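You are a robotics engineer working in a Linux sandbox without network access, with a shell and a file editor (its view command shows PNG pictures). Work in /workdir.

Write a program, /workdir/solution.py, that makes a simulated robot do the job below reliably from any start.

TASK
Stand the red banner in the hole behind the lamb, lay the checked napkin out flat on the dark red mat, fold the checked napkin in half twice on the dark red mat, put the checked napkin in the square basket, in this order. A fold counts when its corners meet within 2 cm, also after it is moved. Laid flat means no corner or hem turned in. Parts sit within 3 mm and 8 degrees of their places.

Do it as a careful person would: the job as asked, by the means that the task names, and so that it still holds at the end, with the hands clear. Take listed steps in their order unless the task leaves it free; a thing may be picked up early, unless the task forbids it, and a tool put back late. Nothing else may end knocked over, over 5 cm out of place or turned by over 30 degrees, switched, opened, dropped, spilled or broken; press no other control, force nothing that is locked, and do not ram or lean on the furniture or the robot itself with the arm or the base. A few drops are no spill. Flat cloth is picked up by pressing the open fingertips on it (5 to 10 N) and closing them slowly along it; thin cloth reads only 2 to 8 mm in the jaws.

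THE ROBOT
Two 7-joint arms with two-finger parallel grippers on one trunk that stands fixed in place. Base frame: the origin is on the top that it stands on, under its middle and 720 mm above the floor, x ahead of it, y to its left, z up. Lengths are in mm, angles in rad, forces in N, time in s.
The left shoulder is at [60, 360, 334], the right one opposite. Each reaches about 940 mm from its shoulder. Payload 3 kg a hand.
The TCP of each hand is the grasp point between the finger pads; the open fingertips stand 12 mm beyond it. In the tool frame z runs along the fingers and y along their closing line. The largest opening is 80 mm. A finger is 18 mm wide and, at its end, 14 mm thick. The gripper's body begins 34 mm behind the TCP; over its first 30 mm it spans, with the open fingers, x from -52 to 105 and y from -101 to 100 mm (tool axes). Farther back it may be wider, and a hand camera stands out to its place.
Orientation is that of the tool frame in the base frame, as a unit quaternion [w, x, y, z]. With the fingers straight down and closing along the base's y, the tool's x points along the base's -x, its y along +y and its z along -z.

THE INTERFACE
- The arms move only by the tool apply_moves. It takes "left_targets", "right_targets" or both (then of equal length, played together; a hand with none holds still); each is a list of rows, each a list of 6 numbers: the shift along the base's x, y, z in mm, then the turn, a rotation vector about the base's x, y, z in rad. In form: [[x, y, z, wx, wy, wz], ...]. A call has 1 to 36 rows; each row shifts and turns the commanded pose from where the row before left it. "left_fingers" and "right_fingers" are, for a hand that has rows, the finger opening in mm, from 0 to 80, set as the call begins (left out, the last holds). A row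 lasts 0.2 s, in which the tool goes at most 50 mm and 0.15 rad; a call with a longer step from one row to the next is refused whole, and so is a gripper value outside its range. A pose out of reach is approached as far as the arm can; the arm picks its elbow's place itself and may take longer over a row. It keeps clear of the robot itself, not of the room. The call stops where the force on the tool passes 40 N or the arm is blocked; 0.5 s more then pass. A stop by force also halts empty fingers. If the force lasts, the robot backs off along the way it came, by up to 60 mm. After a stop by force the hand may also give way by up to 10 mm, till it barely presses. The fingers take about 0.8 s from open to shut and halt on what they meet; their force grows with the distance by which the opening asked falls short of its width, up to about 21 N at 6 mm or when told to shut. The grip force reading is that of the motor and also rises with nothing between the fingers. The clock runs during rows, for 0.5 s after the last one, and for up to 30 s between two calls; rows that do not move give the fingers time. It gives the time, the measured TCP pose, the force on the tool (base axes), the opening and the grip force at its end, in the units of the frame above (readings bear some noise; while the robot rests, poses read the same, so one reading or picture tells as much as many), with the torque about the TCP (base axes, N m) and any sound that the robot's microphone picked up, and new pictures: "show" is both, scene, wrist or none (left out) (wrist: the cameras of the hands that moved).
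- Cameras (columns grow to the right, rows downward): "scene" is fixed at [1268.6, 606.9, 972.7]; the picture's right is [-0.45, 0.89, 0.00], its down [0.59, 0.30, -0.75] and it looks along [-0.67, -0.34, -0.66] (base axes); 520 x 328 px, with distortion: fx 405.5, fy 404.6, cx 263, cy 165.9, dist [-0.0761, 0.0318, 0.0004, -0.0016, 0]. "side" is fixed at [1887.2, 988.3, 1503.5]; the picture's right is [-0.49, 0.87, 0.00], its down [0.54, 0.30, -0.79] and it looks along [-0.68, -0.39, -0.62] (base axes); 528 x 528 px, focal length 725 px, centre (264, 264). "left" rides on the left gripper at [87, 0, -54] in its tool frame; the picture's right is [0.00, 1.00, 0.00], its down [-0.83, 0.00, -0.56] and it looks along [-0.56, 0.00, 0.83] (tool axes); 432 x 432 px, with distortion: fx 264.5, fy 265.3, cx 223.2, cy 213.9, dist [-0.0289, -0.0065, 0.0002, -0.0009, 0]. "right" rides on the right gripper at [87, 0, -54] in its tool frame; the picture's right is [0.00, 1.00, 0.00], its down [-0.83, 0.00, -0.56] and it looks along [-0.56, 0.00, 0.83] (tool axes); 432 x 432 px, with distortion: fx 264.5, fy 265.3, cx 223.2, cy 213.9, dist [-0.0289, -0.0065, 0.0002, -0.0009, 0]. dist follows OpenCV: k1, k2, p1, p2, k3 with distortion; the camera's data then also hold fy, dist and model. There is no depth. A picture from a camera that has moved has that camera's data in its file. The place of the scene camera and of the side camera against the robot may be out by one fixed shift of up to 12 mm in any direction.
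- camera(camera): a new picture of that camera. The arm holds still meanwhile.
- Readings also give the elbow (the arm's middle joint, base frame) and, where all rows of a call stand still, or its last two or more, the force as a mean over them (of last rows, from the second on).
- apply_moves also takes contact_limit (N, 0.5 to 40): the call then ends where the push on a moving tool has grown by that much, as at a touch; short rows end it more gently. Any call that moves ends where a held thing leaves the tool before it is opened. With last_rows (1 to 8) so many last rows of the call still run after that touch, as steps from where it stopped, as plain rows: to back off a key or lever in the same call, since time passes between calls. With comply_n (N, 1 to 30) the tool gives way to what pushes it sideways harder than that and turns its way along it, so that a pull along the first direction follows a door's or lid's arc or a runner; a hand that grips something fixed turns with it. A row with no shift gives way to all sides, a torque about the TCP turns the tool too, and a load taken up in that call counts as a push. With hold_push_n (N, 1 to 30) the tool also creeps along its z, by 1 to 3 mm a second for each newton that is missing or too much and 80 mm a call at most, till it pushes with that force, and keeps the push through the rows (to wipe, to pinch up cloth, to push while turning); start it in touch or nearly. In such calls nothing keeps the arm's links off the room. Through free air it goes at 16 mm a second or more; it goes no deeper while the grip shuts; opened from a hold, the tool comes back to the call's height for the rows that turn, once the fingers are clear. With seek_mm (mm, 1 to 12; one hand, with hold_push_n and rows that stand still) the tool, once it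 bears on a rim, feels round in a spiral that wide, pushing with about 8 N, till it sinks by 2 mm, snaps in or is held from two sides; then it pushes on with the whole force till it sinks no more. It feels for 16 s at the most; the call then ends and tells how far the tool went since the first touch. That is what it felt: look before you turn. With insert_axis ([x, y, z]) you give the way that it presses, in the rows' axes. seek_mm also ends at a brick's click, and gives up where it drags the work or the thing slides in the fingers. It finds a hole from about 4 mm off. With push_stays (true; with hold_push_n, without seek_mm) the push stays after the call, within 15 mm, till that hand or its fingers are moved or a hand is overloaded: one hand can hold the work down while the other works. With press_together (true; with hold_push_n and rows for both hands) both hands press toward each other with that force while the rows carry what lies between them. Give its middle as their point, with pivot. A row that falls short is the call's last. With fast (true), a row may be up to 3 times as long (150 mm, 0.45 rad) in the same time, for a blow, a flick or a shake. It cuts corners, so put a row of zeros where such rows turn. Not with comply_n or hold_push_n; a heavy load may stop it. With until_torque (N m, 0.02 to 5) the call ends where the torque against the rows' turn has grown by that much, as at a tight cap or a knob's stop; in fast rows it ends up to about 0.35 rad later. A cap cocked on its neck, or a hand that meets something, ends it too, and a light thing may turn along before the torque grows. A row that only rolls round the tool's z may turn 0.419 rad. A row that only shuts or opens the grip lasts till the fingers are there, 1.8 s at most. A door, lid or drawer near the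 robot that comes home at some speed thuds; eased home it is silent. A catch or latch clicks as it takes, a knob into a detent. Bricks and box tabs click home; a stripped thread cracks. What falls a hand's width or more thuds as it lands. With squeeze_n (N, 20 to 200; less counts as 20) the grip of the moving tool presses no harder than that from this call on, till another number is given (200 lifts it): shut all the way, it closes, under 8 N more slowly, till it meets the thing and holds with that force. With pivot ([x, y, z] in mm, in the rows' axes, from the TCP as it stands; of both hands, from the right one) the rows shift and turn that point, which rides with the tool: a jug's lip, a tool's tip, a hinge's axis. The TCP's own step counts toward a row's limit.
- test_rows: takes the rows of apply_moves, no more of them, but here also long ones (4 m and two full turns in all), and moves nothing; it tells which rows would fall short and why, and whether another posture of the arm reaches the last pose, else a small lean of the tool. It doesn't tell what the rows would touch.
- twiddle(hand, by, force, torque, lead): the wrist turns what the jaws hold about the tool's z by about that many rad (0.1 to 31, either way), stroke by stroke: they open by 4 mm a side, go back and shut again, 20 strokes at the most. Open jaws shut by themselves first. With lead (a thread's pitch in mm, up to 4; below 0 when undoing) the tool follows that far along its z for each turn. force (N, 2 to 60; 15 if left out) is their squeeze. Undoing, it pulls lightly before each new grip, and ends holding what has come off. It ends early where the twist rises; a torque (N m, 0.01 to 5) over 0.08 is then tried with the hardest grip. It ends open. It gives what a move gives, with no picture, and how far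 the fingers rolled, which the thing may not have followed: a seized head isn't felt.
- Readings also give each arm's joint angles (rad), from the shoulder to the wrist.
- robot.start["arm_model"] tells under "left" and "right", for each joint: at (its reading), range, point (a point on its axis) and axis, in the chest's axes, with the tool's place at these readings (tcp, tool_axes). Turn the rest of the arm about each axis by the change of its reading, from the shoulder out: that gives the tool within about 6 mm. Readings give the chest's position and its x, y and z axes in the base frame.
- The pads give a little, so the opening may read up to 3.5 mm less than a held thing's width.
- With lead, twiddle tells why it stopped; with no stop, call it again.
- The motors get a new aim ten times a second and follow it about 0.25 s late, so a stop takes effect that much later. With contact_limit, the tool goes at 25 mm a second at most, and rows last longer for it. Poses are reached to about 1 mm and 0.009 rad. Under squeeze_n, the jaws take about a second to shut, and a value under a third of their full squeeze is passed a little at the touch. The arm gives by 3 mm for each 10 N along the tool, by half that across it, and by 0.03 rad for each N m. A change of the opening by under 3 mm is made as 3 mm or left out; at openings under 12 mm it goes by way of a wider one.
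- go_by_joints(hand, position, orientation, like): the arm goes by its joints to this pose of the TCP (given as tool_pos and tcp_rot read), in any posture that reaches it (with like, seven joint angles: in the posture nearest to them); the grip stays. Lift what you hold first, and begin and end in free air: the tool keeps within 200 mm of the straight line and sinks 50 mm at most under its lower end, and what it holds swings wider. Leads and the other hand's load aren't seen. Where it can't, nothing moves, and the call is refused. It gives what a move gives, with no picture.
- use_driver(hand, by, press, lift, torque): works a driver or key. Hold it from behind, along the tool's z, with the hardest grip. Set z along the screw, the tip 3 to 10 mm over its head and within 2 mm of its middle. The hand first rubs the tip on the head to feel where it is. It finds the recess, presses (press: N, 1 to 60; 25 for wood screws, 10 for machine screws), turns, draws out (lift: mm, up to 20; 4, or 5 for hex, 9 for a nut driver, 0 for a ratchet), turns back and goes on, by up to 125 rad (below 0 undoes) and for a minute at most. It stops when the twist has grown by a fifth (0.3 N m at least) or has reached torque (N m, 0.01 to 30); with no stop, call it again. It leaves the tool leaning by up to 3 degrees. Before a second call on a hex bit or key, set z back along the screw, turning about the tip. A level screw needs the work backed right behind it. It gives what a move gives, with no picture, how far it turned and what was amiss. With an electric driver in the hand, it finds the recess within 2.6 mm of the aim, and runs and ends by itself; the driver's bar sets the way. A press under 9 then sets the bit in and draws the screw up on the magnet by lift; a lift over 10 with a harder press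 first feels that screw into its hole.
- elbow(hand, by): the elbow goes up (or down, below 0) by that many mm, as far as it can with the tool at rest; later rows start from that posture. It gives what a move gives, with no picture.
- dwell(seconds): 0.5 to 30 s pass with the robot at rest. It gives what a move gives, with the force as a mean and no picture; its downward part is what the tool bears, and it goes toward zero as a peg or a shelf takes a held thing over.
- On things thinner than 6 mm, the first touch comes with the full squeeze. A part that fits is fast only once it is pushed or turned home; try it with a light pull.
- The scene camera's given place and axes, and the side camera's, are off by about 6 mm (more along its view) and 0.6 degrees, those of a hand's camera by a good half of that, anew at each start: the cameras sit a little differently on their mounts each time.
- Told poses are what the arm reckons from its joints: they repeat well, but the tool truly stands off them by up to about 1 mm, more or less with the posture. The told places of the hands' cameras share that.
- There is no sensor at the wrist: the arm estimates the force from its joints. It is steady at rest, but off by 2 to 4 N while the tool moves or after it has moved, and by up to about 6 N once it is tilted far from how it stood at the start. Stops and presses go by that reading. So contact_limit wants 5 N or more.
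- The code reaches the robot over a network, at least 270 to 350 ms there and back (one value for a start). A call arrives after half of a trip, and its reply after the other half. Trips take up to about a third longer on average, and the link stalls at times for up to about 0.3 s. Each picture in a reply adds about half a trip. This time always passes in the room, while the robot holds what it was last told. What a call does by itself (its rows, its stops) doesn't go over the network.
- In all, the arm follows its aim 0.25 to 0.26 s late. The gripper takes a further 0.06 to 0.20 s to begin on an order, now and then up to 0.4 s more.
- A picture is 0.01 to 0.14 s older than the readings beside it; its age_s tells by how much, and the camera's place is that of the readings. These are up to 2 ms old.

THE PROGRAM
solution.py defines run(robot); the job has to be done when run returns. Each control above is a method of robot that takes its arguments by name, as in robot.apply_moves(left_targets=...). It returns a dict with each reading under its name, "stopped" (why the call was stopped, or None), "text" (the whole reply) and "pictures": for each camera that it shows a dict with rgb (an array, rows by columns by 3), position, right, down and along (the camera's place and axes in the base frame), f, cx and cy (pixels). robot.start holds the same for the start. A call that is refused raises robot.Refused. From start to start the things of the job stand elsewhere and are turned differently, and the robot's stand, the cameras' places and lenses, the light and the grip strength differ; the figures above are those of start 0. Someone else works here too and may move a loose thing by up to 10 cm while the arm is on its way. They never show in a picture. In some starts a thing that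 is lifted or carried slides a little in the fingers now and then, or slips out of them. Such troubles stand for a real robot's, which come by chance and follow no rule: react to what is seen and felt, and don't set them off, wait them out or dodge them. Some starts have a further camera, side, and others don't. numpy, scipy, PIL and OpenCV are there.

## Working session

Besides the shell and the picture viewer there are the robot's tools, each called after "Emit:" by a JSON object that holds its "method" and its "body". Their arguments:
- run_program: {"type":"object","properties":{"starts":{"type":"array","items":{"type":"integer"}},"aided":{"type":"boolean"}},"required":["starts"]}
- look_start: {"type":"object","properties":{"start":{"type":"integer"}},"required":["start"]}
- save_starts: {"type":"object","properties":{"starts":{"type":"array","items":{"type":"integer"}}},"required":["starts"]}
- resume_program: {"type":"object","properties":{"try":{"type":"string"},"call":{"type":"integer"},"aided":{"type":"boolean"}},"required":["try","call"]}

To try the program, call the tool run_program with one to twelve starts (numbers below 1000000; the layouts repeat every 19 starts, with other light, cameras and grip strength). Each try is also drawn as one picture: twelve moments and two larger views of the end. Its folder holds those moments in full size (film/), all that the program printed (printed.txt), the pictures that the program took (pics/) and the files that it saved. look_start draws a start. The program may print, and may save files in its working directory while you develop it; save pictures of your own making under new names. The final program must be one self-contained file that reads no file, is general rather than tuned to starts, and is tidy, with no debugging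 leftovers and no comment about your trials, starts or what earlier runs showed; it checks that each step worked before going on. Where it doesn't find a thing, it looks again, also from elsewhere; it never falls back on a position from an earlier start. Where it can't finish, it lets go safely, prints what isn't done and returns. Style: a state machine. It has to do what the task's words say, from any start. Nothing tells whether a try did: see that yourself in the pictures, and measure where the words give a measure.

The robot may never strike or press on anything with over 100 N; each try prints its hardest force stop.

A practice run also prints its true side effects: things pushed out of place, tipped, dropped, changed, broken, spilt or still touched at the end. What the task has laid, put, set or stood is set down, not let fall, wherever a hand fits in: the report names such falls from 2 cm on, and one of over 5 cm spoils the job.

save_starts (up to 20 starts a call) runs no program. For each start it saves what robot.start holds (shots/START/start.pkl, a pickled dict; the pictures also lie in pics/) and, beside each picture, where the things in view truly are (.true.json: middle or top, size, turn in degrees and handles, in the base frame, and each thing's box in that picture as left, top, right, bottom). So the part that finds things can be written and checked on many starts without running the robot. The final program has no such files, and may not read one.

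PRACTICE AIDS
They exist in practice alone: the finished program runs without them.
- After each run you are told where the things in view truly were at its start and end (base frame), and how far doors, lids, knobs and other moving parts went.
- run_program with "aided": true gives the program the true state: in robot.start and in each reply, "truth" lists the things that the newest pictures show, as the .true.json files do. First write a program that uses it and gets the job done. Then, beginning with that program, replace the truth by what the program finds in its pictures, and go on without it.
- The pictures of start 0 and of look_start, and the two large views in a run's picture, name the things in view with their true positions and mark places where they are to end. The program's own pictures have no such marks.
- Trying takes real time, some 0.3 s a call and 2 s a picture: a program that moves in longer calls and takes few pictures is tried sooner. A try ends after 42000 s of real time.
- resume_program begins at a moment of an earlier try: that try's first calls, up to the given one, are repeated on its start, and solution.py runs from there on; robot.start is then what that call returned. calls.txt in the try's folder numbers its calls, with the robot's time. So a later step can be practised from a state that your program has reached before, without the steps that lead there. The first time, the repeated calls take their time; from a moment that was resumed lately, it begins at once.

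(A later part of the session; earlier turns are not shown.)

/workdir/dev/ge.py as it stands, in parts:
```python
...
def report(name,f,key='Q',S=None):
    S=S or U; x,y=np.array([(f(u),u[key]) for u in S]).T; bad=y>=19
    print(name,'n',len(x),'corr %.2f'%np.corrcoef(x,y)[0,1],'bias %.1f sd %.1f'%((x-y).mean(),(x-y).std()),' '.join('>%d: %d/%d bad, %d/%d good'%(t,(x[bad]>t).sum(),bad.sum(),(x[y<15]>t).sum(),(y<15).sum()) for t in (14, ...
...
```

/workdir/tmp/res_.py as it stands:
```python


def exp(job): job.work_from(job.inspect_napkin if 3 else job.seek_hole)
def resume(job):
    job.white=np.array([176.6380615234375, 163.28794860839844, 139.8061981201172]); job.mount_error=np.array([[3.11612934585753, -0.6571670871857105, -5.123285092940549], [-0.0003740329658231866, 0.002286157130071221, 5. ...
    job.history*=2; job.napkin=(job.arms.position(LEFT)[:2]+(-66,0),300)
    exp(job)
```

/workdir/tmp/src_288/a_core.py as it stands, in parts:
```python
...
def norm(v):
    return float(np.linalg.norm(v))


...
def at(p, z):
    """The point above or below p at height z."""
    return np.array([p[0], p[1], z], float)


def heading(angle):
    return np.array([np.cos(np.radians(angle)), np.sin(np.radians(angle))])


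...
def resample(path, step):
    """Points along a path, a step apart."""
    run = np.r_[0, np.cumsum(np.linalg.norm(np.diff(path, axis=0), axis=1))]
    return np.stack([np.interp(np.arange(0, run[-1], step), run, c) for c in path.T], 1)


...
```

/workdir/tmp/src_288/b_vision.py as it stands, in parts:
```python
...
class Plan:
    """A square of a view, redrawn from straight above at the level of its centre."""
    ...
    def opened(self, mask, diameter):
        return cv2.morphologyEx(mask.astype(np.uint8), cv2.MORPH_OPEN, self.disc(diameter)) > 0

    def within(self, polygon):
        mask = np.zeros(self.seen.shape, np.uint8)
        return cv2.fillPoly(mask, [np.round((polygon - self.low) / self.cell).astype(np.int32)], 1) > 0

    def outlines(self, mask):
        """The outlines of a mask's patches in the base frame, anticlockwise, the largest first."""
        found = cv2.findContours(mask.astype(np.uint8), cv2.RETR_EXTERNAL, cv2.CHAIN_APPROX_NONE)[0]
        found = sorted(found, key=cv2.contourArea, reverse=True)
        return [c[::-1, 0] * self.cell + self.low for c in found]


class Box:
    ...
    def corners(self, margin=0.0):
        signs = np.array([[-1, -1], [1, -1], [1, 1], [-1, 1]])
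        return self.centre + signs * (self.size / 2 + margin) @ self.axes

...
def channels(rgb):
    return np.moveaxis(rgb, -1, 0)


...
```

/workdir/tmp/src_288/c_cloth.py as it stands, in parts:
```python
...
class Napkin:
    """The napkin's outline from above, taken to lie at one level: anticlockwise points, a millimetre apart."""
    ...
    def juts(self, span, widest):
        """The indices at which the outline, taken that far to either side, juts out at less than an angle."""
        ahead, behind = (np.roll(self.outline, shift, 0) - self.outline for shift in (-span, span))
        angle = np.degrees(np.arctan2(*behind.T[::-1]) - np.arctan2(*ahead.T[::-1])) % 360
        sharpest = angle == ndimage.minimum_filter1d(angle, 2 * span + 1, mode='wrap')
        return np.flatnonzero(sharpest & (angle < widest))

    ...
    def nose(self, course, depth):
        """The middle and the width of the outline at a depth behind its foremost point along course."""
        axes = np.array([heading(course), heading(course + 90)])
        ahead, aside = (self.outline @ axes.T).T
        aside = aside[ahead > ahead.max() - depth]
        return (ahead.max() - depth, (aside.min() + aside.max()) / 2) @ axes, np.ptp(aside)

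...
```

```bash
cd /workdir; cat src/c_*.py; sed -n 300,402p src/d_job.py
```

```text
# ---------------------------------------------------------------- the napkin's shape

def left_of(direction):
    return np.array([-direction[1], direction[0]])


def deal(grips):
    """Which hand takes which of two grips, each a place and a closing direction."""
    return dict(zip(BOTH, sorted(grips, key=lambda grip: grip[0] @ heading(-55))))


def within_press(grips):
    return all(can_press(hand, grip[0]) for hand, grip in deal(grips).items())


class Corner:
    """A corner of an outline, with the directions of the hems that leave it."""

    def __init__(self, outline, index):
        self.index = index
        self.ahead, self.behind, meet = self.hems(outline, 6, 32)
        self.angle = (bearing(self.behind) - bearing(self.ahead)) % 360
        self.inward = heading(bearing(self.ahead) + self.angle / 2)
        self.point = meet if norm(meet - outline[index]) < 7 else outline[index]
        self.ideal = self.hems(outline, 22, 70)[2]
        self.blunt = float(((outline - self.ideal) @ self.inward).min())

    def hems(self, outline, near, far):
        """The directions of the two hems between those distances from the corner, and where their lines meet."""
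        arms = [outline[(self.index + sign * np.arange(near, far)) % len(outline)] for sign in (1, -1)]
        ahead, behind = (unit(outer.mean(0) - inner.mean(0)) for inner, outer in (np.split(arm, 2) for arm in arms))
        run = np.linalg.lstsq(np.c_[ahead, -behind], arms[1].mean(0) - arms[0].mean(0), rcond=None)[0][0]
        return ahead, behind, arms[0].mean(0) + run * ahead


class Napkin:
    """The napkin's outline from above, taken to lie at one level: anticlockwise points, a millimetre apart."""

    def __init__(self, view, level, outline, whole):
        self.view, self.level, self.whole = view, level, whole
        smooth = ndimage.gaussian_filter1d(outline, 2.0, axis=0, mode='wrap')
        self.outline = resample(np.r_[smooth, smooth[:1]], 1.0)
        self.share = area(self.outline) / NAPKIN_SIDE ** 2
        self.box = Box(self.outline)

    def juts(self, span, widest):
        """The indices at which the outline, taken that far to either side, juts out at less than an angle."""
        ahead, behind = (np.roll(self.outline, shift, 0) - self.outline for shift in (-span, span))
        angle = np.degrees(np.arctan2(*behind.T[::-1]) - np.arctan2(*ahead.T[::-1])) % 360
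        sharpest = angle == ndimage.minimum_filter1d(angle, 2 * span + 1, mode='wrap')
        return np.flatnonzero(sharpest & (angle < widest))

    def corners(self):
        return [Corner(self.outline, index) for index in self.juts(20, 130)]

    def nose(self, course, depth):
        """The middle and the width of the outline at a depth behind its foremost point along course."""
        axes = np.array([heading(course), heading(course + 90)])
        ahead, aside = (self.outline @ axes.T).T
        aside = aside[ahead > ahead.max() - depth]
        return (ahead.max() - depth, (aside.min() + aside.max()) / 2) @ axes, np.ptp(aside)

    def corner_gap(self, course):
        """About how far apart the stacked corners lie that point along course: single tips or a broad nose."""
        ahead = self.outline @ heading(course)
        tips = self.outline[[i for i in (*self.juts(4, 120), ahead.argmax()) if ahead[i] > ahead.max() - 18]]
        return max(self.nose(course, 10)[1] - 10, *(norm(a - b) + 1 for a in tips for b in tips))

    def tip_height(self, other, course):
        """The height of the foremost point along course: where the sight lines of two outlines cross."""
        lines = []
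        for napkin in (self, other):
            eye, tip = napkin.view.origin, (napkin.outline @ heading(course)).max()
            slope = (tip - eye[:2] @ heading(course)) / (eye[2] - napkin.level)
            lines.append((tip + slope * napkin.level, slope))
        return np.divide(*np.subtract(*lines))

    def corner_toward(self, direction):
        return Corner(self.outline, int(np.argmax(self.outline @ direction)))

    def stretch(self, first, second):
        """The outline from one corner on to another."""
        count = (second.index - first.index) % len(self.outline) + 1
        return np.roll(self.outline, -first.index, 0)[:count]

    def side(self, facing):
        """The side whose outward bearing is nearest to facing."""
        return Side(self, *(self.corner_toward(heading(self.box.facing(facing) + turn)) for turn in (-45, 45)))

    def sides(self):
        return [self.side(self.box.yaw + turn) for turn in (0, 90, 180, 270)]

    def best_hem(self, facing):
        """The stretch within reach that looks most like a whole hem and faces that way, or None."""
        sides = [Side(self, a, b) for a, b in permutations(self.corners(), 2)]
        hems = [s for s in sides if 200 < s.length < 320 and s.flaw() < 140 * self.share and s.in_reach()]
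        return min(hems, default=None, key=lambda s: s.flaw() - 25 * heading(s.facing) @ heading(facing))

    def diagonal(self):
        """Grips for two corners that lie so far apart that they are opposite ones, or None."""
        first, second = (self.corner_toward(sign * self.box.axes[np.argmax(self.box.size)]) for sign in (1, -1))
        grips = [(c.point + 32 * c.inward, left_of(c.inward)) for c in (first, second)]
        return grips if within_press(grips) and norm(first.point - second.point) > 365 else None

    def white_stripe(self, point, along):
        """How far along from a point the middle of the nearest white stripe lies."""
        run, across = np.meshgrid(np.arange(-2 * CHECKS, 2 * CHECKS), np.arange(-6, CHECKS - 6))
        places = point + np.dstack([run, across]) @ [along, left_of(along)]
        light = self.view.sample(np.dstack([places, np.full_like(run, MAT_TOP + CLOTH)]))[0][..., 0].mean(0)
        wave = (light - light.mean()) * np.hanning(len(light)) @ np.exp(2j * np.pi * run[0] / CHECKS)
        return np.angle(wave) * CHECKS / (2 * np.pi)

    def halving_grips(self, facing):
        """Grips at the middles of the hem that faces that way and the opposite one, on one edge of one stripe."""
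        (first, forth), (second, back) = grips = [self.side(facing + turn).middle_grip(12) for turn in (0, 180)]
        stripes = np.array([self.white_stripe(*grip) for grip in grips])
        shifts = min((nearest_turn(stripes + (edge, -edge), 0, CHECKS) for edge in (-CHECKS / 4, CHECKS / 4)), key=norm)
        return [(first + shifts[0] * forth, forth), (second + shifts[1] * back, back)]

    def bluntest_corner(self):
        return max((side.first for side in self.sides()), key=lambda corner: corner.blunt)

    def slack(self, facing):
        """By how much the two hems that run toward facing fall short of their length."""
        return [max(NAPKIN_SIDE - self.side(facing + turn).length, 0) for turn in (-90, 90)]

    def is_flat(self):
        straight = all(side.length > 278 and side.bend < 18 for side in self.sides())
        return straight and self.share > 0.92 and self.bluntest_corner().blunt < 11.5

    def is_folded(self, times):
        short, long = np.sort(self.box.size)
        if times == 1:
            straight = all(side.bend < 16 for side in self.sides())
            return straight and 0.47 < self.share < 0.52 and short < 162 and 295 < long < 319
        return 0.21 < self.share < 0.3 and long < 180

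    def is_packet(self):
        return 0.17 < self.share < 0.3 and self.box.size.max() < 175


class Side:
    """The part of a napkin's outline between two of its corners."""

    def __init__(self, napkin, first, second):
        self.first, self.second = first, second
        self.points = napkin.stretch(first, second)
        self.length = norm(second.point - first.point)
        self.along = unit(second.point - first.point)
        self.facing = bearing(self.along) - 90
        self.bend = float(np.abs((self.points - first.point) @ left_of(self.along)).max())

    def flaw(self):
        """How unlike a whole hem with two square corners this side is."""
        skew = sum(max(abs(corner.angle - 90) - 20, 0) for corner in (self.first, self.second))
        return abs(self.length - NAPKIN_SIDE) + abs(len(self.points) - NAPKIN_SIDE) + self.bend + skew

    def in_reach(self):
        return within_press(self.corner_grips())

    def middle_grip(self, inset, onward=0.0):
        """A place set in from the side's middle, and the side's direction there."""
        run = (self.points - self.first.point) @ self.along - onward
        a, b = (self.points[np.argmin(np.abs(run - self.length / 2 - reach))] for reach in (-30, 30))
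        return (a + b) / 2 + inset * left_of(unit(b - a)), unit(b - a)

    def corner_grips(self, depth=33.0, inset=12.0):
        """For each end, a place on the adjoining side and a closing direction across this one."""
        ends = ((self.first.point, self.first.behind, self.first.ahead),
                (self.second.point, self.second.ahead, self.second.behind))
        return [(point + depth * adjoining + inset * own, unit(adjoining + left_of(self.along)))
                for point, adjoining, own in ends]


def find_napkin(view, grounds, z, half=340, cell=1.0, thinnest=5.0):
    """The napkin, or None. On the grounds' warm colours all of it shows, elsewhere its blue checks do."""
    plan = Plan(view, at(view.origin, z), half, cell)
    r, _, b = channels(plan.rgb)
    on_ground = np.any([plan.within(ground.corners(-10)) for ground in grounds if ground], 0)
    checks = plan.closed(is_blue(plan.rgb) & plan.seen, 22)
    cloth = plan.opened(np.where(on_ground, (b > 0.8 * r) & plan.seen, checks), thinnest)
    for outline in plan.outlines(cloth)[:4]:
        inside = plan.within(outline)
        if area(outline) > 5000 and checks[inside].mean() > 0.6 and np.percentile(r[inside], 85) > 0.5:
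            rim = ndimage.binary_dilation(inside, iterations=3)
            return Napkin(view, z, outline, whole=bool(plan.seen[rim].all()))
    return None

    def press(self, poses, opening, level=MAT_TOP + CLOTH, depth=2.0, brush=0.0):
        """Set the open fingertips on cloth whose top lies at that level; the arm gives by depth.

        brush is a shift along which they skim over the cloth on their way there.
        """
        arms, paths, touch = self.arms, {}, {}
        for hand, (place, rotation) in poses.items():
            if norm(arms.aim[hand][0] - at(place, 50)) > 120:
                arms.travel(hand, at(place, TRAVEL_Z), rotation, fingers=opening)
        hover = {hand: [(at(place, level + 45), rotation)] * 3 for hand, (place, rotation) in poses.items()}
        arms.follow(hover, fingers=opening)
        arms.forget_aims(poses)
        for hand, (place, rotation) in poses.items():
            lowest = min(rotation[2] @ (side * FINGER_WIDTH / 2, 0, FINGERTIP) for side in (-1, 1))
            z = touch[hand] = level + 0.3 - lowest
            way = (place - brush, 8), (place - brush, 3), (place, 3), (place, -depth), (place, -depth)
            paths[hand] = [(at(point, z + above), rotation) for point, above in way]
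        try:
            arms.follow(paths, step=[16, 2.5, 4, 0.8, 1])
        except Setback:
            if any(norm(arms.position(h) - at(poses[h][0], touch[h])) > 3 for h in poses):
                raise

    def pinch(self, poses, opening, level=MAT_TOP + CLOTH, depth=2.0):
        """Press the open fingertips on the cloth and shut them along it."""
        arms = self.arms
        self.press(poses, opening, level, depth)
        tremor = [[0.02 * (-1) ** i, 0, 0, 0, 0, 0] for i in range(6)]
        try:
            arms.send({h: tremor for h in poses}, 0)
        except Setback:
            arms.set_fingers(poses, 0)

    def check_holding(self, hands):
        for hand in hands:
            if not self.arms.holds(hand):
                raise Setback(f'the {hand} hand holds no cloth')

    def pinch_ridge(self, grips, opening):
        """Pinch up a ridge between two grips and lift it a little; over a short ridge the wrists lean apart."""
        grips = deal(grips)
        across = grips[RIGHT][0] - grips[LEFT][0]
        pitch = np.interp(norm(across), (120, 215, 280), (-23, -16, 0))
        self.pinch({hand: (place, tool(nearest_turn(bearing(closing) + 90, bearing(across) + turn, 180), pitch))
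                    for turn, (hand, (place, closing)) in zip((0, 180), grips.items())}, opening)
        self.arms.rise(BOTH, 34, step=8)
        self.check_holding(BOTH)
        return Ridge(self.arms, norm(across), bearing(across), pitch)

    def ground(self, place):
        """The height of what the napkin lies on at a place."""
        if self.basket and self.basket.holds(place):
            return BASKET_FLOOR + MAT_TOP * self.mat.holds(self.basket.centre)
        return MAT_TOP * self.mat.holds(place, 20)

    def gather(self, hand, place, inward, pitch, opening):
        """Shut the fingers on a corner from both sides, just clear of the ground, which takes all its layers."""
        level = self.ground(place)
        clearance = 0.3 if can_press(hand, place) else 0.5
        for attempt in range(3):
            pose = place + 5 * attempt * heading(inward), tool(inward, pitch)
            self.pinch({hand: pose}, min(opening + 8 * attempt, 80), level, 0.4 * attempt - clearance)
            if self.arms.opening(hand) > 1.45:
                break

    def fetch_napkin(self):
        """Draw the napkin onto the mat by one corner, low and straight at first, which opens the hems that trail."""
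        arms, napkin = self.arms, self.napkin
        corner = napkin.corner_toward(heading(-45))
        place = corner.point + 38 * corner.ahead + 20 * corner.behind
        level = self.ground(place) + CLOTH
        self.pinch({LEFT: (place, tool(nearest_turn(bearing(corner.ahead) - 90, -30, 180)))}, 50, level)
        arms.rise([LEFT], 50, step=10)
        self.check_holding([LEFT])
        y = self.mat.centre[1]
        arms.follow({LEFT: [((680, y + 260, 70), None), ((660, y + 60, 60), tool(-10)), ((520, y - 50, 60), tool(-30)),
                            ((370, y - 90, 45), tool(-50)), ((380, y - 83, 22), None)]}, step=25)
        arms.set_fingers([LEFT], 30)
        self.napkin, self.trailing = (np.array([490, y + 15]), 450), 0
        return self.inspect_napkin

    def fingers_fit(self, corner):
        """Whether the open left hand can stand over a corner, clear of the basket's rim and the banner."""
        place = corner.point + 30 * corner.inward
        tips = [place + a * corner.inward + b * left_of(corner.inward) for a in (-12, 12) for b in (-54, 0, 54)]
        on_rim = self.basket and any(self.basket.holds(t, 6) for t in tips) and not self.basket.holds(tips, -10)
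        return not on_rim and MIN_REACH + 20 < reach(LEFT, place) < MAX_REACH and norm(place - self.hole[:2]) > 150

    def shake_out_napkin(self):
        """Let the napkin hang from one corner and lay it out lengthwise, which shows the opposite corner."""
        arms, napkin = self.arms, self.napkin
        corners = list(filter(self.fingers_fit, napkin.corners()))
        corners = corners or list(filter(self.fingers_fit, map(napkin.corner_toward, heading(np.arange(8) * 45).T)))
        if not corners:
            raise Setback('no corner of the napkin can be reached')
        corner = min(corners, key=lambda c: c.inward @ heading(self.trailing) - 2 * can_press(LEFT, c.point))
        self.trailing += 100
        place = corner.point + 34 * corner.inward
        yaw = nearest_turn(bearing(corner.inward), easy_yaw(LEFT, place), 180)
        if can_press(LEFT, place):
            self.pinch({LEFT: (place, tool(yaw))}, 40, self.ground(place) + CLOTH)
        else:
```

```bash
cd /workdir; sed -n 1,130p src/b_vision.py; cat dev/k.py; cat dev/q.py; cat mk.sh; cat dev/x112.py
```

```text
# ---------------------------------------------------------------- pictures

class View:
    """A picture of the left hand's camera with its geometry; the table's grey has colour 1, 1, 1."""

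    def __init__(self, reply, white, mount_error):
        picture = reply['pictures'][LEFT]
        w, x, y, z = reply['left_tcp_rot']
        self.tool_rotation = Rotation.from_quat([x, y, z, w]).as_matrix()
        self.tool_position = np.array(reply['left_tool_pos'], float)
        self.pads = self.tool_position + self.tool_rotation @ PADS_IN_TOOL
        shift, tilt = mount_error @ self.tool_rotation.T
        tilt = Rotation.from_rotvec(tilt)
        self.origin = self.pads + tilt.apply(picture['position'] + shift - self.pads)
        self.axes = tilt.apply([picture['right'], picture['down'], picture['along']])
        self.focal = picture['f']
        self.lens = np.array([[self.focal, 0, picture['cx']],
                              [0, picture.get('fy') or self.focal, picture['cy']], [0, 0, 1.0]])
        dist = picture.get('dist')
        self.dist = np.zeros(5) if dist is None else np.array(dist, float)
        self.rgb = cv2.GaussianBlur((np.asarray(picture['rgb']) / white).astype(np.float32), (0, 0), 0.6)
        self.clear = self._past_fingers(reply['left_gripper_width'])

    def _past_fingers(self, opening):
        """The pixels that the hand itself does not hide."""
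        clear = np.ones(self.rgb.shape[:2], np.uint8)
        half = opening / 2 - 4
        tips = np.array([[11.0, -half, 13.0], [11.0, half, 13.0]]) @ self.tool_rotation.T
        (left, row), (right, _) = self.pixel(self.tool_position + tips).astype(int)
        clear[row:, :left] = clear[row:, right:] = clear[row + 115:] = 0
        return clear

    def pixel(self, points):
        local = (np.asarray(points, float) - self.origin) @ self.axes.T
        depth = np.maximum(local[..., 2], 1e-3)
        x, y = np.clip(local[..., 0] / depth, -3, 3), np.clip(local[..., 1] / depth, -3, 3)
        k1, k2, p1, p2, k3 = self.dist
        r2 = np.minimum(x * x + y * y, 2.0)
        gain = 1 + r2 * (k1 + r2 * (k2 + r2 * k3))
        bent = np.stack([x * gain + 2 * p1 * x * y + p2 * (r2 + 2 * x * x),
                         y * gain + 2 * p2 * x * y + p1 * (r2 + 2 * y * y)], -1)
        return bent * np.diag(self.lens)[:2] + self.lens[:2, 2]

    def ray(self, pixels):
        pixels = np.asarray(pixels, float)
        flat = cv2.undistortPoints(pixels.reshape(-1, 1, 2), self.lens, self.dist).reshape(-1, 2)
        rays = np.c_[flat, np.ones(len(flat))] @ self.axes
        return (rays / np.linalg.norm(rays, axis=1, keepdims=True)).reshape(pixels.shape[:-1] + (3,))

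    def on_level(self, pixels, z):
        rays = self.ray(pixels)
        return self.origin + rays * (z - self.origin[2]) / np.minimum(rays[..., 2:], -1e-3)

    def scale(self, point):
        """Pixels per mm at a point."""
        return self.focal / max((point - self.origin) @ self.axes[2], 1.0)

    def sample(self, grid):
        """The colours at a grid of points, and which of the points are in clear view."""
        u, v = np.moveaxis(self.pixel(grid).astype(np.float32), -1, 0)
        return (cv2.remap(self.rgb, u, v, cv2.INTER_LINEAR),
                cv2.remap(self.clear, u, v, cv2.INTER_NEAREST) > 0)


class Plan:
    """A square of a view, redrawn from straight above at the level of its centre."""

    def __init__(self, view, centre, half, cell=1.0):
        self.low, self.cell = np.asarray(centre[:2], float) - half, cell
        ticks = np.arange(0, 2 * half, cell)
        x, y = np.meshgrid(ticks + self.low[0], ticks + self.low[1])
        self.rgb, self.seen = view.sample(np.dstack([x, y, np.full_like(x, centre[2])]))

    def disc(self, diameter):
        size = int(diameter / self.cell) | 1
        return cv2.getStructuringElement(cv2.MORPH_ELLIPSE, (size, size))

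    def closed(self, mask, diameter):
        return cv2.morphologyEx(mask.astype(np.uint8), cv2.MORPH_CLOSE, self.disc(diameter)) > 0

    def opened(self, mask, diameter):
        return cv2.morphologyEx(mask.astype(np.uint8), cv2.MORPH_OPEN, self.disc(diameter)) > 0

    def within(self, polygon):
        mask = np.zeros(self.seen.shape, np.uint8)
        return cv2.fillPoly(mask, [np.round((polygon - self.low) / self.cell).astype(np.int32)], 1) > 0

    def outlines(self, mask):
        """The outlines of a mask's patches in the base frame, anticlockwise, the largest first."""
        found = cv2.findContours(mask.astype(np.uint8), cv2.RETR_EXTERNAL, cv2.CHAIN_APPROX_NONE)[0]
        found = sorted(found, key=cv2.contourArea, reverse=True)
        return [c[::-1, 0] * self.cell + self.low for c in found]


class Box:
    """The smallest rectangle round an outline; size[0] runs along yaw, which lies near the base's x."""

    def __init__(self, outline):
        self.yaw = nearest_turn(cv2.minAreaRect(outline.astype(np.float32))[2], 0, 90)
        self.axes = np.array([heading(self.yaw), heading(self.yaw + 90)])
        local = outline @ self.axes.T
        self.size = local.max(0) - local.min(0)
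        self.centre = (local.max(0) + local.min(0)) / 2 @ self.axes

    def facing(self, about):
        """The outward bearing of the side that faces most nearly that way."""
        return nearest_turn(self.yaw, about, 90)

    def corners(self, margin=0.0):
        signs = np.array([[-1, -1], [1, -1], [1, 1], [-1, 1]])
        return self.centre + signs * (self.size / 2 + margin) @ self.axes

    def nearest(self, point, margin):
        half = self.size / 2 + margin
        return self.centre + np.clip((point - self.centre) @ self.axes.T, -half, half) @ self.axes

    def holds(self, points, margin=0.0):
        return bool((np.abs((points - self.centre) @ self.axes.T) <= self.size / 2 + margin).all())


def area(outline):
    return cv2.contourArea(outline.astype(np.float32))


def centroid(outline):
    moments = cv2.moments(outline.astype(np.float32))
    return np.array([moments['m10'], moments['m01']]) / moments['m00']

import pickle,glob,sys
import os
if os.path.exists("/workdir/tmp/m.png") and "keep" not in os.environ: os.remove("/workdir/tmp/m.png")
for f in sorted(glob.glob('/workdir/src/[a-z]_*.py')): exec(open(f).read())
np.set_printoptions(precision=1,suppress=True,linewidth=200)
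class K:
    def __init__(s,run,start):
        s.white,s.err,mat,s.keep=pickle.load(open('/workdir/runs/%03d_start%d/keep.pkl'%(run,start),'rb')); s.err=s.err if s.err.ndim>1 else np.array([s.err,np.zeros(3)]); s.mat=None if mat is None else Box(mat)
    def reps(s,state): return [q for n,st,q in s.keep if st==state and 'left' in q['pictures']]
    def views(s,state): return [View(q,s.white,s.err) for q in s.reps(state)]
    def call(s,c): return [View(q,s.white,s.err) for n,st,q in s.keep if n==c][0]
def starts(run): return sorted(int(f.split('start')[1].split('/')[0]) for f in glob.glob('/workdir/runs/%03d_*/keep.pkl'%run))
def thing(q,name):
    for t in q.get('truth',[]):
        if t['name']==name and 'centre' in t: return t
def hcat(ims):
    H=max(i.shape[0] for i in ims); return np.hstack([cv2.copyMakeBorder(i,0,H-i.shape[0],0,4,0) for i in ims])
def vcat(ims):
    W=max(i.shape[1] for i in ims); return np.vstack([cv2.copyMakeBorder(i,0,4,0,W-i.shape[1],0) for i in ims])
def u8(rgb,t=None):
    im=np.ascontiguousarray(np.clip(rgb*160,0,255).astype(np.uint8)[...,::-1])
    if t is not None: cv2.putText(im,str(t),(3,14),0,0.5,(0,255,255),1)
    return im
def sheet(ims,cols,k=1,out='/workdir/tmp/m.png'):
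    im=vcat([hcat(ims[i:i+cols]) for i in range(0,len(ims),cols)]); cv2.imwrite(out,cv2.resize(im,None,fx=k,fy=k,interpolation=cv2.INTER_AREA if k<1 else cv2.INTER_CUBIC))
import sys, numpy as np
from itertools import combinations
def Q(c):
    c=np.array(c,float); return max(np.linalg.norm(a-b) for a,b in combinations(c,2)), max(np.linalg.norm((a-b)[:2]) for a,b in combinations(c,2))
if __name__=='__main__':
    for l in sys.stdin:
        n,c=l.split(' ',1); print(n,'%.1f (flat %.1f)'%Q(eval(c)))
#!/bin/sh
# mk.sh 'DEV dict' [extra files]
cd /workdir; D="$1"; shift; { cat src/[a-z]_*.py; for f in "$@"; do cat $f; done; echo; echo "DEV = $D"; cat dev/log.py; } > solution.py; python3 -m py_compile solution.py

def _mark(tag):
    C = np.array(TR['checked napkin']['own_corners']); M = np.array([at(heading(45), 0), at(heading(135), 0), UP])
    print(tag + '%d' % max(norm(a - b) for a, b in combinations(C, 2)), ''.join('(%d,%d,%d)' % tuple(np.round(M @ (C[i] - C[2]))) for i in (0, 3, 1)), end=' ')
def fold_again(self):
    hems, arms = self.napkin.side(90), self.arms
    grip, _ = hems.middle_grip(PAR('inset', 4), PAR('on', 1))
    opposite = grip + 124 * left_of(hems.along) + PAR('skew', 3) * hems.along
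    ridge = self.pinch_ridge([(grip, hems.along), (opposite, hems.along)], 46)
    start, facing, drop = self.mat.nearest(RUNWAY_START, -45), RUNWAY, 150
    self.arms.rise(BOTH, drop + 20, step=18)
    ridge.length += PAR('taut', 0); ridge.splay = PAR('splay', 0); ridge.pitch += PAR('pitch', 0)
    ridge.swing(start, drop + 20, nearest_turn(facing + 90, -45, 180), step=20, picture=True); _mark('H')
    self.check_holding(BOTH)
    if PAR('pause', 0): arms.send({LEFT: [[0] * 6] * PAR('pause', 0)}, show='wrist'); _mark('P')
    descent = drop * np.array([(0.07, 1.03), (0.47, 0.88), (0.8, 0.67), (1.1, 0.39)])
    way = PAR('way', [*descent, (drop + 45, 30), (drop + 65, 24), (drop + 75, 22)])
    side, turn = PAR('side', 0) * np.array([0, .3, .55, .8, .9, 1, 1]), PAR('turn', 0) * np.array([0, 0, 0, .3, .7, 1, 1])
    ridge._follow([(start + d * heading(facing) + s * heading(facing + 90), z, ridge.turn + t) for (d, z), s, t in zip(way, side, turn)], step=[14] * 6 + [4])
    self.arms.move_jaws({h: at(10 * heading(facing), 0) for h in BOTH}, 28)
    self.arms.rise(BOTH, TRAVEL_Z, step=25)
    self.napkin, self.trailing = (start + 160 * heading(RUNWAY), 220), RUNWAY + 135
    return self.inspect_napkin
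Job.fold_again = fold_again
_nc, _cc = Job.nip_corners, Job.check_corners
def nip_corners(self):
    if self.history[-2] == 'inspect_napkin':
        _mark('F')
        if PAR('stop', 0): raise Stop
    return _nc(self)
def check_corners(self):
    nxt = _cc(self); laid = 'lay_in_basket' in self.history; _mark('L' if laid else 'N')
    if laid: del TRACE[1:]; raise Stop
    return nxt
Job.nip_corners, Job.check_corners = nip_corners, check_corners
```

```bash
cd /workdir; cat > dev/ge2.py <<'EOF'
from ge import *
def raw(u,thr=0.8,cell=0.25,op=0.0,sig=1.0,rel=None):
    c=u['close']; nose=c.nose(u['course'],10)[0]
    p=Plan(c.view,at(nose,c.level),45,cell); r,g,b=channels(p.rgb)
    inside=p.within(c.outline)
    ratio=b/(r+1e-3)
    on_ground=np.any([p.within(g_.corners(-10)) for g_ in u['G'][1:]],0)
    if rel:
        m=on_ground&~ndimage.binary_dilation(inside,iterations=8)&p.seen
        thr=np.median(ratio[m])+rel
    cloth=(ratio>thr)&p.seen
    if op: cloth=p.opened(cloth,op)
    o=p.outlines(cloth|inside)[0]
    n=Napkin.__new__(Napkin); n.view,n.level=c.view,c.level
    s=ndimage.gaussian_filter1d(o,sig,axis=0,mode='wrap'); n.outline=resample(np.r_[s,s[:1]],1.0); u['thr']=thr
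    return n
def gap(n,course,span=4,ang=120,win=18,d=10,off=10,plus=1):
    ahead=n.outline@heading(course)
    tips=n.outline[[i for i in (*n.juts(span,ang),ahead.argmax()) if ahead[i]>ahead.max()-win]]
    return max(n.nose(course,d)[1]-off,*(norm(a-b)+plus for a in tips for b in tips))
if __name__=='__main__':
    report('old',lambda u:norm((u['apart'],u['raised'])))
    for kw in (dict(),dict(thr=.7),dict(rel=.1),dict(rel=.15),dict(rel=.2),dict(rel=.15,op=.8),dict(rel=.15,sig=2),dict(thr=.75,cell=.5,sig=2),dict(thr=.7,cell=.5,sig=2),dict(thr=.7,cell=.25,sig=2)):
        for u in U: u['n']=raw(u,**kw)
        print(kw,np.percentile([u['thr'] for u in U],(0,50,100)).round(2).tolist())
        for g in (dict(),dict(win=24),dict(ang=135),dict(ang=135,win=24)):
            report('   '+str(g),lambda u:norm((gap(u['n'],u['course'],**g),u['raised'])))
EOF
time python3 dev/ge2.py
```

```text
old n 155 corr 0.71 bias -1.9 sd 4.0 >14: 31/37 bad, 18/88 good >16: 28/37 bad, 5/88 good >18: 23/37 bad, 3/88 good
{} [0.8, 0.8, 0.8]
   {} n 155 corr 0.73 bias -1.5 sd 3.9 >14: 30/37 bad, 18/88 good >16: 27/37 bad, 5/88 good >18: 23/37 bad, 3/88 good
   {'win': 24} n 155 corr 0.73 bias -1.5 sd 3.9 >14: 30/37 bad, 18/88 good >16: 27/37 bad, 5/88 good >18: 23/37 bad, 3/88 good
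   {'ang': 135} n 155 corr 0.74 bias -0.8 sd 3.7 >14: 32/37 bad, 20/88 good >16: 28/37 bad, 5/88 good >18: 24/37 bad, 3/88 good
   {'ang': 135, 'win': 24} n 155 corr 0.74 bias -0.8 sd 3.7 >14: 32/37 bad, 20/88 good >16: 28/37 bad, 5/88 good >18: 24/37 bad, 3/88 good
{'thr': 0.7} [0.7, 0.7, 0.7]
   {} n 155 corr 0.74 bias -1.1 sd 3.8 >14: 32/37 bad, 22/88 good >16: 28/37 bad, 5/88 good >18: 26/37 bad, 3/88 good
   {'win': 24} n 155 corr 0.74 bias -1.1 sd 3.8 >14: 32/37 bad, 22/88 good >16: 28/37 bad, 5/88 good >18: 26/37 bad, 3/88 good
   {'ang': 135} n 155 corr 0.75 bias -0.5 sd 3.6 >14: 33/37 bad, 24/88 good >16: 29/37 bad, 6/88 good >18: 27/37 bad, 3/88 good
   {'ang': 135, 'win': 24} n 155 corr 0.75 bias -0.5 sd 3.6 >14: 33/37 bad, 24/88 good >16: 29/37 bad, 6/88 good >18: 27/37 bad, 3/88 good
{'rel': 0.1} [0.42, 0.49, 0.55]
   {} n 155 corr 0.63 bias -0.4 sd 5.1 >14: 32/37 bad, 23/88 good >16: 30/37 bad, 7/88 good >18: 25/37 bad, 3/88 good
   {'win': 24} n 155 corr 0.58 bias 0.4 sd 7.1 >14: 32/37 bad, 23/88 good >16: 30/37 bad, 7/88 good >18: 25/37 bad, 3/88 good
   {'ang': 135} n 155 corr 0.64 bias 0.1 sd 5.0 >14: 33/37 bad, 26/88 good >16: 31/37 bad, 9/88 good >18: 26/37 bad, 3/88 good
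   {'ang': 135, 'win': 24} n 155 corr 0.59 bias 0.9 sd 7.0 >14: 33/37 bad, 26/88 good >16: 31/37 bad, 9/88 good >18: 26/37 bad, 3/88 good
{'rel': 0.15} [0.47, 0.54, 0.6]
   {} n 155 corr 0.73 bias -0.8 sd 3.9 >14: 32/37 bad, 22/88 good >16: 30/37 bad, 6/88 good >18: 25/37 bad, 3/88 good
   {'win': 24} n 155 corr 0.73 bias -0.8 sd 3.9 >14: 32/37 bad, 22/88 good >16: 30/37 bad, 6/88 good >18: 25/37 bad, 3/88 good
   {'ang': 135} n 155 corr 0.75 bias -0.2 sd 3.7 >14: 33/37 bad, 25/88 good >16: 31/37 bad, 8/88 good >18: 26/37 bad, 3/88 good
   {'ang': 135, 'win': 24} n 155 corr 0.75 bias -0.2 sd 3.7 >14: 33/37 bad, 25/88 good >16: 31/37 bad, 8/88 good >18: 26/37 bad, 3/88 good
{'rel': 0.2} [0.52, 0.59, 0.65]
   {} n 155 corr 0.73 bias -0.9 sd 3.8 >14: 32/37 bad, 22/88 good >16: 29/37 bad, 5/88 good >18: 25/37 bad, 3/88 good
   {'win': 24} n 155 corr 0.73 bias -0.9 sd 3.8 >14: 32/37 bad, 22/88 good >16: 29/37 bad, 5/88 good >18: 25/37 bad, 3/88 good
   {'ang': 135} n 155 corr 0.75 bias -0.3 sd 3.7 >14: 33/37 bad, 24/88 good >16: 30/37 bad, 6/88 good >18: 26/37 bad, 3/88 good
   {'ang': 135, 'win': 24} n 155 corr 0.75 bias -0.3 sd 3.7 >14: 33/37 bad, 24/88 good >16: 30/37 bad, 6/88 good >18: 26/37 bad, 3/88 good
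{'rel': 0.15, 'op': 0.8} [0.47, 0.54, 0.6]
   {} n 155 corr 0.73 bias -0.8 sd 3.9 >14: 32/37 bad, 23/88 good >16: 29/37 bad, 6/88 good >18: 25/37 bad, 3/88 good
   {'win': 24} n 155 corr 0.73 bias -0.8 sd 3.9 >14: 32/37 bad, 23/88 good >16: 29/37 bad, 6/88 good >18: 25/37 bad, 3/88 good
   {'ang': 135} n 155 corr 0.74 bias -0.2 sd 3.7 >14: 33/37 bad, 26/88 good >16: 30/37 bad, 8/88 good >18: 26/37 bad, 3/88 good
   {'ang': 135, 'win': 24} n 155 corr 0.74 bias -0.2 sd 3.7 >14: 33/37 bad, 26/88 good >16: 30/37 bad, 8/88 good >18: 26/37 bad, 3/88 good
{'rel': 0.15, 'sig': 2} [0.47, 0.54, 0.6]
   {} n 155 corr 0.73 bias -1.0 sd 3.9 >14: 32/37 bad, 24/88 good >16: 31/37 bad, 8/88 good >18: 26/37 bad, 3/88 good
   {'win': 24} n 155 corr 0.73 bias -1.0 sd 3.9 >14: 32/37 bad, 24/88 good >16: 31/37 bad, 8/88 good >18: 26/37 bad, 3/88 good
   {'ang': 135} n 155 corr 0.75 bias -0.3 sd 3.7 >14: 33/37 bad, 27/88 good >16: 32/37 bad, 9/88 good >18: 27/37 bad, 3/88 good
   {'ang': 135, 'win': 24} n 155 corr 0.75 bias -0.3 sd 3.7 >14: 33/37 bad, 27/88 good >16: 32/37 bad, 9/88 good >18: 27/37 bad, 3/88 good
{'thr': 0.75, 'cell': 0.5, 'sig': 2} [0.75, 0.75, 0.75]
   {} n 155 corr 0.72 bias -1.8 sd 4.0 >14: 31/37 bad, 18/88 good >16: 27/37 bad, 6/88 good >18: 23/37 bad, 3/88 good
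   {'win': 24} n 155 corr 0.72 bias -1.8 sd 4.0 >14: 31/37 bad, 18/88 good >16: 27/37 bad, 6/88 good >18: 23/37 bad, 3/88 good
   {'ang': 135} n 155 corr 0.74 bias -1.1 sd 3.8 >14: 33/37 bad, 20/88 good >16: 28/37 bad, 6/88 good >18: 25/37 bad, 3/88 good
   {'ang': 135, 'win': 24} n 155 corr 0.74 bias -1.1 sd 3.8 >14: 33/37 bad, 20/88 good >16: 28/37 bad, 6/88 good >18: 25/37 bad, 3/88 good
{'thr': 0.7, 'cell': 0.5, 'sig': 2} [0.7, 0.7, 0.7]
   {} n 155 corr 0.73 bias -1.6 sd 3.9 >14: 31/37 bad, 20/88 good >16: 27/37 bad, 5/88 good >18: 23/37 bad, 3/88 good
   {'win': 24} n 155 corr 0.73 bias -1.6 sd 3.9 >14: 31/37 bad, 20/88 good >16: 27/37 bad, 5/88 good >18: 23/37 bad, 3/88 good
   {'ang': 135} n 155 corr 0.74 bias -1.0 sd 3.8 >14: 33/37 bad, 23/88 good >16: 29/37 bad, 5/88 good >18: 25/37 bad, 3/88 good
   {'ang': 135, 'win': 24} n 155 corr 0.74 bias -1.0 sd 3.8 >14: 33/37 bad, 23/88 good >16: 29/37 bad, 5/88 good >18: 25/37 bad, 3/88 good
{'thr': 0.7, 'cell': 0.25, 'sig': 2} [0.7, 0.7, 0.7]
   {} n 155 corr 0.73 bias -1.3 sd 3.9 >14: 32/37 bad, 21/88 good >16: 29/37 bad, 4/88 good >18: 25/37 bad, 3/88 good
   {'win': 24} n 155 corr 0.73 bias -1.3 sd 3.9 >14: 32/37 bad, 21/88 good >16: 29/37 bad, 4/88 good >18: 25/37 bad, 3/88 good
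   {'ang': 135} n 155 corr 0.74 bias -0.8 sd 3.7 >14: 33/37 bad, 23/88 good >16: 30/37 bad, 4/88 good >18: 26/37 bad, 3/88 good
   {'ang': 135, 'win': 24} n 155 corr 0.74 bias -0.8 sd 3.7 >14: 33/37 bad, 23/88 good >16: 30/37 bad, 4/88 good >18: 26/37 bad, 3/88 good
real	0m30.440s
user	0m26.954s
sys	0m5.738s
```

```bash
cd /workdir; wc log.txt; tail -c 3000 log.txt; ls dev | tr '\n' ' '; cat dev/log.py; cat dev/res.py
```

```text
0 0 0 log.txt
al.py all2.py az.py b2.py base.py bias.py bias2.py bl.py bx.py c2.py c3.py cam.py cc.py cs.py cu.py cu2.py cv.py cz.py dg.py dr.py ds.py dt.py du.py dv.py dw.py dx.py dz.py e1.py e10.py e11.py e12.py e13.py e14.py e15.py e16.py e17.py e18.py e19.py e2.py e20.py e21.py e22.py e23.py e24.py e25.py e26.py e27.py e28.py e29.py e3.py e30.py e31.py e32.py e33.py e34.py e35.py e36.py e37.py e38.py e39.py e4.py e40.py e41.py e42.py e43.py e44.py e45.py e46.py e47.py e48.py e49.py e5.py e50.py e51.py e52.py e53.py e54.py e55.py e56.py e57.py e58.py e59.py e6.py e60.py e61.py e62.py e63.py e64.py e65.py e66.py e67.py e68.py e7.py e8.py e9.py ed.py ev.py f1.py f2.py fac.py film.py fl.py fm.py fs.py fv.py fz.py gd.py ge.py ge2.py gv.py hf.py hv.py iv.py ivs.sh jj.py k.py kin.py l2.sh lg.sh lib.py ln.py log.py lr.py lr2.py ls.py m71.py m72.py m78.py mont.py mw.py mw2.py nips.py np.py nv.py pf.py pg.py ph.py ph2.py pk.py pp.py pz.py q.py qg.py qv.py res.py rp.py rv.py sc.py seq.py sets.py sg.py st.py summ.py sv.py sx.py t1.py t10.py t11.py t12.py t13.py t14.py t15.py t16.py t17.py t18.py t2.py t3.py t4.py t5.py t6.py t7.py t8.py t9.py tb.sh th.py tk.py tn.py tr.py trn.py tw.py ua.py ub.py uc.py ud.py ue.py uf.py ug.py uh.py ui.py uj.py uk.py unused.py va.py vb.py vc.py vd.py ve.py vf.py vg.py wp.py wr.py ws.sh wv.py wz.py x.py x1.py x10.py x100.py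 x101.py x102.py x103.py x104.py x105.py x106.py x107.py x108.py x109.py x11.py x110.py x111.py x112.py x12.py x13.py x14.py x15.py x16.py x17.py x18.py x19.py x2.py x20.py x21.py x22.py x23.py x24.py x25.py x26.py x27.py x28.py x29.py x3.py x30.py x31.py x32.py x33.py x34.py x35.py x36.py x37.py x38.py x39.py x4.py x40.py x41.py x42.py x43.py x44.py x45.py x46.py x47.py x48.py x49.py x5.py x50.py x51.py x52.py x53.py x54.py x55.py x56.py x57.py x58.py x59.py x6.py x60.py x61.py x62.py x63.py x64.py x65.py x66.py x67.py x68.py x69.py x7.py x70.py x71.py x72.py x73.py x74.py x75.py x76.py x77.py x78.py x79.py x8.py x80.py x81.py x82.py x83.py x84.py x85.py x86.py x87.py x88.py x89.py x9.py x90.py x91.py x92.py x93.py x94.py x95.py x96.py x97.py x98.py x99.py 

# ======== development only
import pickle, traceback, time
_F = open('log.txt', 'w')
def LOG(*a): print(*a, file=_F, flush=True)
TR = {}; KEEP = []; STATE = ['']; NCALL = [0]
def width(points): return max(norm(a - b) for a in points for b in points)
def _rel(C):
    a = 45 if C[0, 1] < 250 else 90; M = np.array([at(heading(a), 0), at(heading(a + 90), 0), UP])
    return ''.join('(%d,%d,%d)' % tuple(np.round(M @ (C[i] - C[0]))) for i in (3, 2, 1))
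def _nap():
    t = TR.get('checked napkin')
    if not t: return ''
    C = np.array(t['own_corners']); d = lambda i, j: norm(C[i] - C[j])
    if max(d(*k) for k in combinations(range(4),2))<90: return 'nap Q%d c1=%s top%d rel3,2,1 %s' % (max(d(*k) for k in combinations(range(4),2)), '%d,%d,%d' % tuple(C[1]), t['top_z'], _rel(C))
    if max(d(0,3),d(1,2))<90: return 'nap H c0=%s c1=%s top%d 3-0 %s 2-1 %s' % ('%d,%d,%d' % tuple(C[0]), '%d,%d,%d' % tuple(C[1]), t['top_z'], '(%d,%d,%d)' % tuple(C[3]-C[0]), '(%d,%d,%d)' % tuple(C[2]-C[1]))
    return 'nap %s top%d open%.2f d01,23,03,12,02,13=%s' % (' '.join('%d,%d,%d' % tuple(p) for p in C), t['top_z'], t['lies_open'], [round(d(*k)) for k in ((0,1),(2,3),(0,3),(1,2),(0,2),(1,3))])
def _short():
    t = TR.get('checked napkin')
    if not t: return ''
    C = np.array(t['own_corners']); D = sorted(round(norm(C[i] - C[j])) for i, j in combinations(range(4), 2))
    return '%.2f%s' % (t['lies_open'], '/%d' % D[-1] if D[-1] < 80 else '/%d,%d' % (D[0], D[1]) if D[1] < 60 else '')
_send = Arms.send
def send(self, rows, fingers=None, **o):
    if DEV.get('pics') and STATE[0] in DEV['pics']: o['show'] = 'both'
    before = self.reply
    try: _send(self, rows, fingers, **o)
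    finally:
        Q = self.reply; NCALL[0] += 1
        LOG('  #%d t%.0f' % (NCALL[0], Q['t']), ' | '.join('%s %s F%s w%.1f j%.1f' % (h[0], Q[h + '_tool_pos'], [round(f) for f in Q[h + '_wrist_force']], Q[h + '_gripper_width'], Q[h + '_joint angles'][2]) for h in rows), Q['stopped'] or '', *[l for l in Q['text'].split('\n') if 'sound' in l or 'short' in l])
        if Q is not before and Q.get('pictures'):
            for t in Q.get('truth') or []:
                if 'centre' in t and t['name'] in ('checked napkin', 'easter banner', 'plaster lamb', 'square basket', 'banner block', 'dark red mat'):
                    if 'own_corners' in t and DEV.get('roll'): t = dict(t, own_corners=np.roll(t['own_corners'], DEV['roll'], 0).tolist())
                    old = TR.get(t['name']); TR[t['name']] = t
                    if t['name'] == 'checked napkin':
                        if not old or old['own_corners'] != t['own_corners']: LOG('     ', _nap())
                    elif not old or norm(np.subtract(old['centre'], t['centre'])) > 1.5: LOG('     ', t['name'], t['centre'], t['yaw'], t['tilt'], t['foot_top_z'])
            q = dict(Q); q['pictures'] = {k: v for k, v in Q['pictures'].items() if k == LEFT}; KEEP.append((NCALL[0], STATE[0], q))
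Arms.send = send
_untw = Arms.untwist
def untw(self, h):
    b = self.reply[h + '_joint angles']; _untw(self, h)
    if b is not self.reply[h + '_joint angles']: NCALL[0] += 1; LOG('  #%d untwist' % NCALL[0], h, b, self.reply[h + '_joint angles']); TRACE.append('U' + h[0])
Arms.untwist = untw
class Stop(BaseException): pass
TRACE = []
def _wrap(name):
    f = getattr(Job, name)
    def g(self):
        if name in DEV.get('stop', ()) and self.history.count(name) >= DEV['stop'][name]: raise Stop
        STATE[0] = name; LOG('==', name, 'after call', NCALL[0])
        pickle.dump({k: v for k, v in vars(self).items() if k in ('white', 'mount_error', 'hole', 'ball', 'steps_done')} | {'mat': self.mat and self.mat.corners()}, open('state.pkl', 'wb'))
        try: return f(self)
        finally:
            if name in ('inspect_napkin', 'check_corners', 'check_basket') and isinstance(self.napkin, Napkin):
                n = self.napkin; LOG('   seen share %.3f' % n.share, 'box', n.box.size.round(), 'sides', [(round(s.length), round(s.bend), round(s.first.angle), round(s.first.blunt)) for s in n.sides()], 'corners', [s.first.point.round().tolist() for s in n.sides()])
                TRACE.append('[%s]' % (_short() + (_rel(np.array(TR['checked napkin']['own_corners'])) if TR and self.history[-2:][0] in ('fold_again', 'return_basket') else '') + (' g%d' % self.gap if name == 'check_corners' else '')))
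            elif name not in ('survey','take_banner','check_banner','seek_banner','inspect_basket','take_open_edge'): TRACE.append(name[:4])
    g.__name__ = name; setattr(Job, name, g)
for _n in [n for n in vars(Job) if n.split('_')[0] in ('survey', 'seek', 'take', 'plant', 'inspect', 'fetch', 'spread', 'fold', 'tow', 'raise', 'shake', 'open', 'smooth', 'tidy', 'pat', 'nip', 'bring', 'draw', 'return') or n in ('check_banner', 'check_basket', 'check_corners', 'lay_in_basket')]: _wrap(_n)
CYCLE = [0]
def PAR(name, default):
    if '=' in name: LOG('   ', name); TRACE.append(name)
    V = DEV.get('V', [{}]); return V[CYCLE[0] % len(V)].get(name, DEV.get(name, default))
LAY = {0: {'plaster lamb': [226.0, 230.0], 'dark red mat': [447.0, -151.0], 'banner block': [432.0, 241.0]}, 1: {'plaster lamb': [292.0, 217.0], 'dark red mat': [414.0, -150.0], 'banner block': [433.0, 227.0]}, 2: {'plaster lamb': [277.0, 204.0], 'dark red mat': [414.0, -145.0], 'banner block': [406.0, 241.0]}, 3: {'plaster lamb': [225.0, 224.0], 'banner block': [433.0, 244.0], 'dark red mat': [419.0, -157.0]}, 4: {'plaster lamb': [275.0, 246.0], 'dark red mat': [438.0, -153.0], 'banner block': [438.0, 236.0]}, 5: {'plaster lamb': [269.0, 225.0], 'banner block': [438.0, 254.0], 'dark red mat': [398.0, -149.0]}, 6: {'plaster lamb': [268.0, 437.0], 'dark red mat': [394.0, 46.0]}, 7: {'plaster lamb': [273.0, 198.0], 'dark red mat': [402.0, -154.0], 'banner block': [405.0, 243.0]}, 8: {'plaster lamb': [288.0, 199.0], 'dark red mat': [413.0, -155.0], 'banner block': [449.0, 230.0]}, 9: {'plaster lamb': [278.0, 445.0], 'dark red mat': [394.0, 48.0]}, 10: {'plaster lamb': [241.0, 214.0], 'banner block': [451.0, 239.0], 'dark red mat': [405.0, -152.0]}, 11: {'plaster lamb': [214.0, 226.0], 'dark red mat': [414.0, -150.0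], 'banner block': [357.0, 249.0]}, 12: {'plaster lamb': [257.0, 237.0], 'banner block': [457.0, 228.0], 'dark red mat': [417.0, -155.0]}, 13: {'plaster lamb': [285.0, 226.0], 'banner block': [435.0, 232.0], 'dark red mat': [447.0, -157.0]}, 14: {'plaster lamb': [251.0, 217.0], 'banner block': [411.0, 229.0], 'dark red mat': [420.0, -154.0]}, 15: {'plaster lamb': [286.0, 211.0], 'banner block': [467.0, 235.0], 'dark red mat': [432.0, -155.0]}, 16: {'plaster lamb': [229.0, 228.0], 'banner block': [343.0, 251.0], 'dark red mat': [404.0, -149.0]}, 17: {'plaster lamb': [267.0, 217.0], 'dark red mat': [424.0, -152.0], 'banner block': [383.0, 232.0]}, 18: {'plaster lamb': [271.0, 226.0], 'dark red mat': [406.0, -148.0], 'banner block': [404.0, 245.0]}}
def run(robot):
    if 'R' in DEV:
        T = {t['name']: t['centre'][:2] for t in robot.start['truth'] if 'centre' in t}
        lay = min(LAY, key=lambda s: np.mean([norm(np.subtract(T[n], p)) for n, p in LAY[s].items() if n in T]))
        DEV.update(DEV['R'][(lay - DEV['first']) % 19 % len(DEV['R'])]); TRACE.append(str(DEV['R'][(lay - DEV['first']) % 19 % len(DEV['R'])]).replace("'", '').replace(' ', ''))
        LOG('PARS', TRACE[-1])
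    job = Job(robot); t0 = time.time()
    try:
        if 'resume' in DEV: DEV['resume'](job)
        else: job.run()
    except Stop: pass
    except Exception: print(traceback.format_exc()[-900:])
    print(*TRACE, 't=%.0f' % job.arms.reply['t'], 'real %.0f' % (time.time() - t0))
    pickle.dump((job.white, job.mount_error, job.mat and job.mat.corners(), KEEP), open('keep.pkl', 'wb'))
# res.py RUN START steps_done 'DEV extras' [files]: builds a solution that resumes with exp(job) (default: run from inspect_napkin)
import sys,pickle,subprocess,numpy as np
run,start,done=map(int,sys.argv[1:4]); w,e,mat,_=pickle.load(open('/workdir/runs/%03d_start%d/keep.pkl'%(run,start),'rb'))
e=e if e.ndim>1 else np.array([e,np.zeros(3)])
open('/workdir/tmp/res_.py','w').write(f'''

def exp(job): job.work_from(job.inspect_napkin if {done} else job.seek_hole)
def resume(job):
    job.white=np.array({w.tolist()}); job.mount_error=np.array({e.tolist()}); job.mat=Box(np.array({mat.tolist()})); job.steps_done={done}; job.hole=np.array({pickle.load(open('/workdir/runs/%03d_start%d/state.pkl'%(run,start),'rb'))['hole'].tolist()})
    job.history*=2; job.napkin=(job.arms.position(LEFT)[:2]+(-66,0),300)
    exp(job)
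''')
subprocess.run(['/workdir/mk.sh',"{'resume':resume,%s}"%sys.argv[4],'tmp/res_.py']+sys.argv[5:])
```

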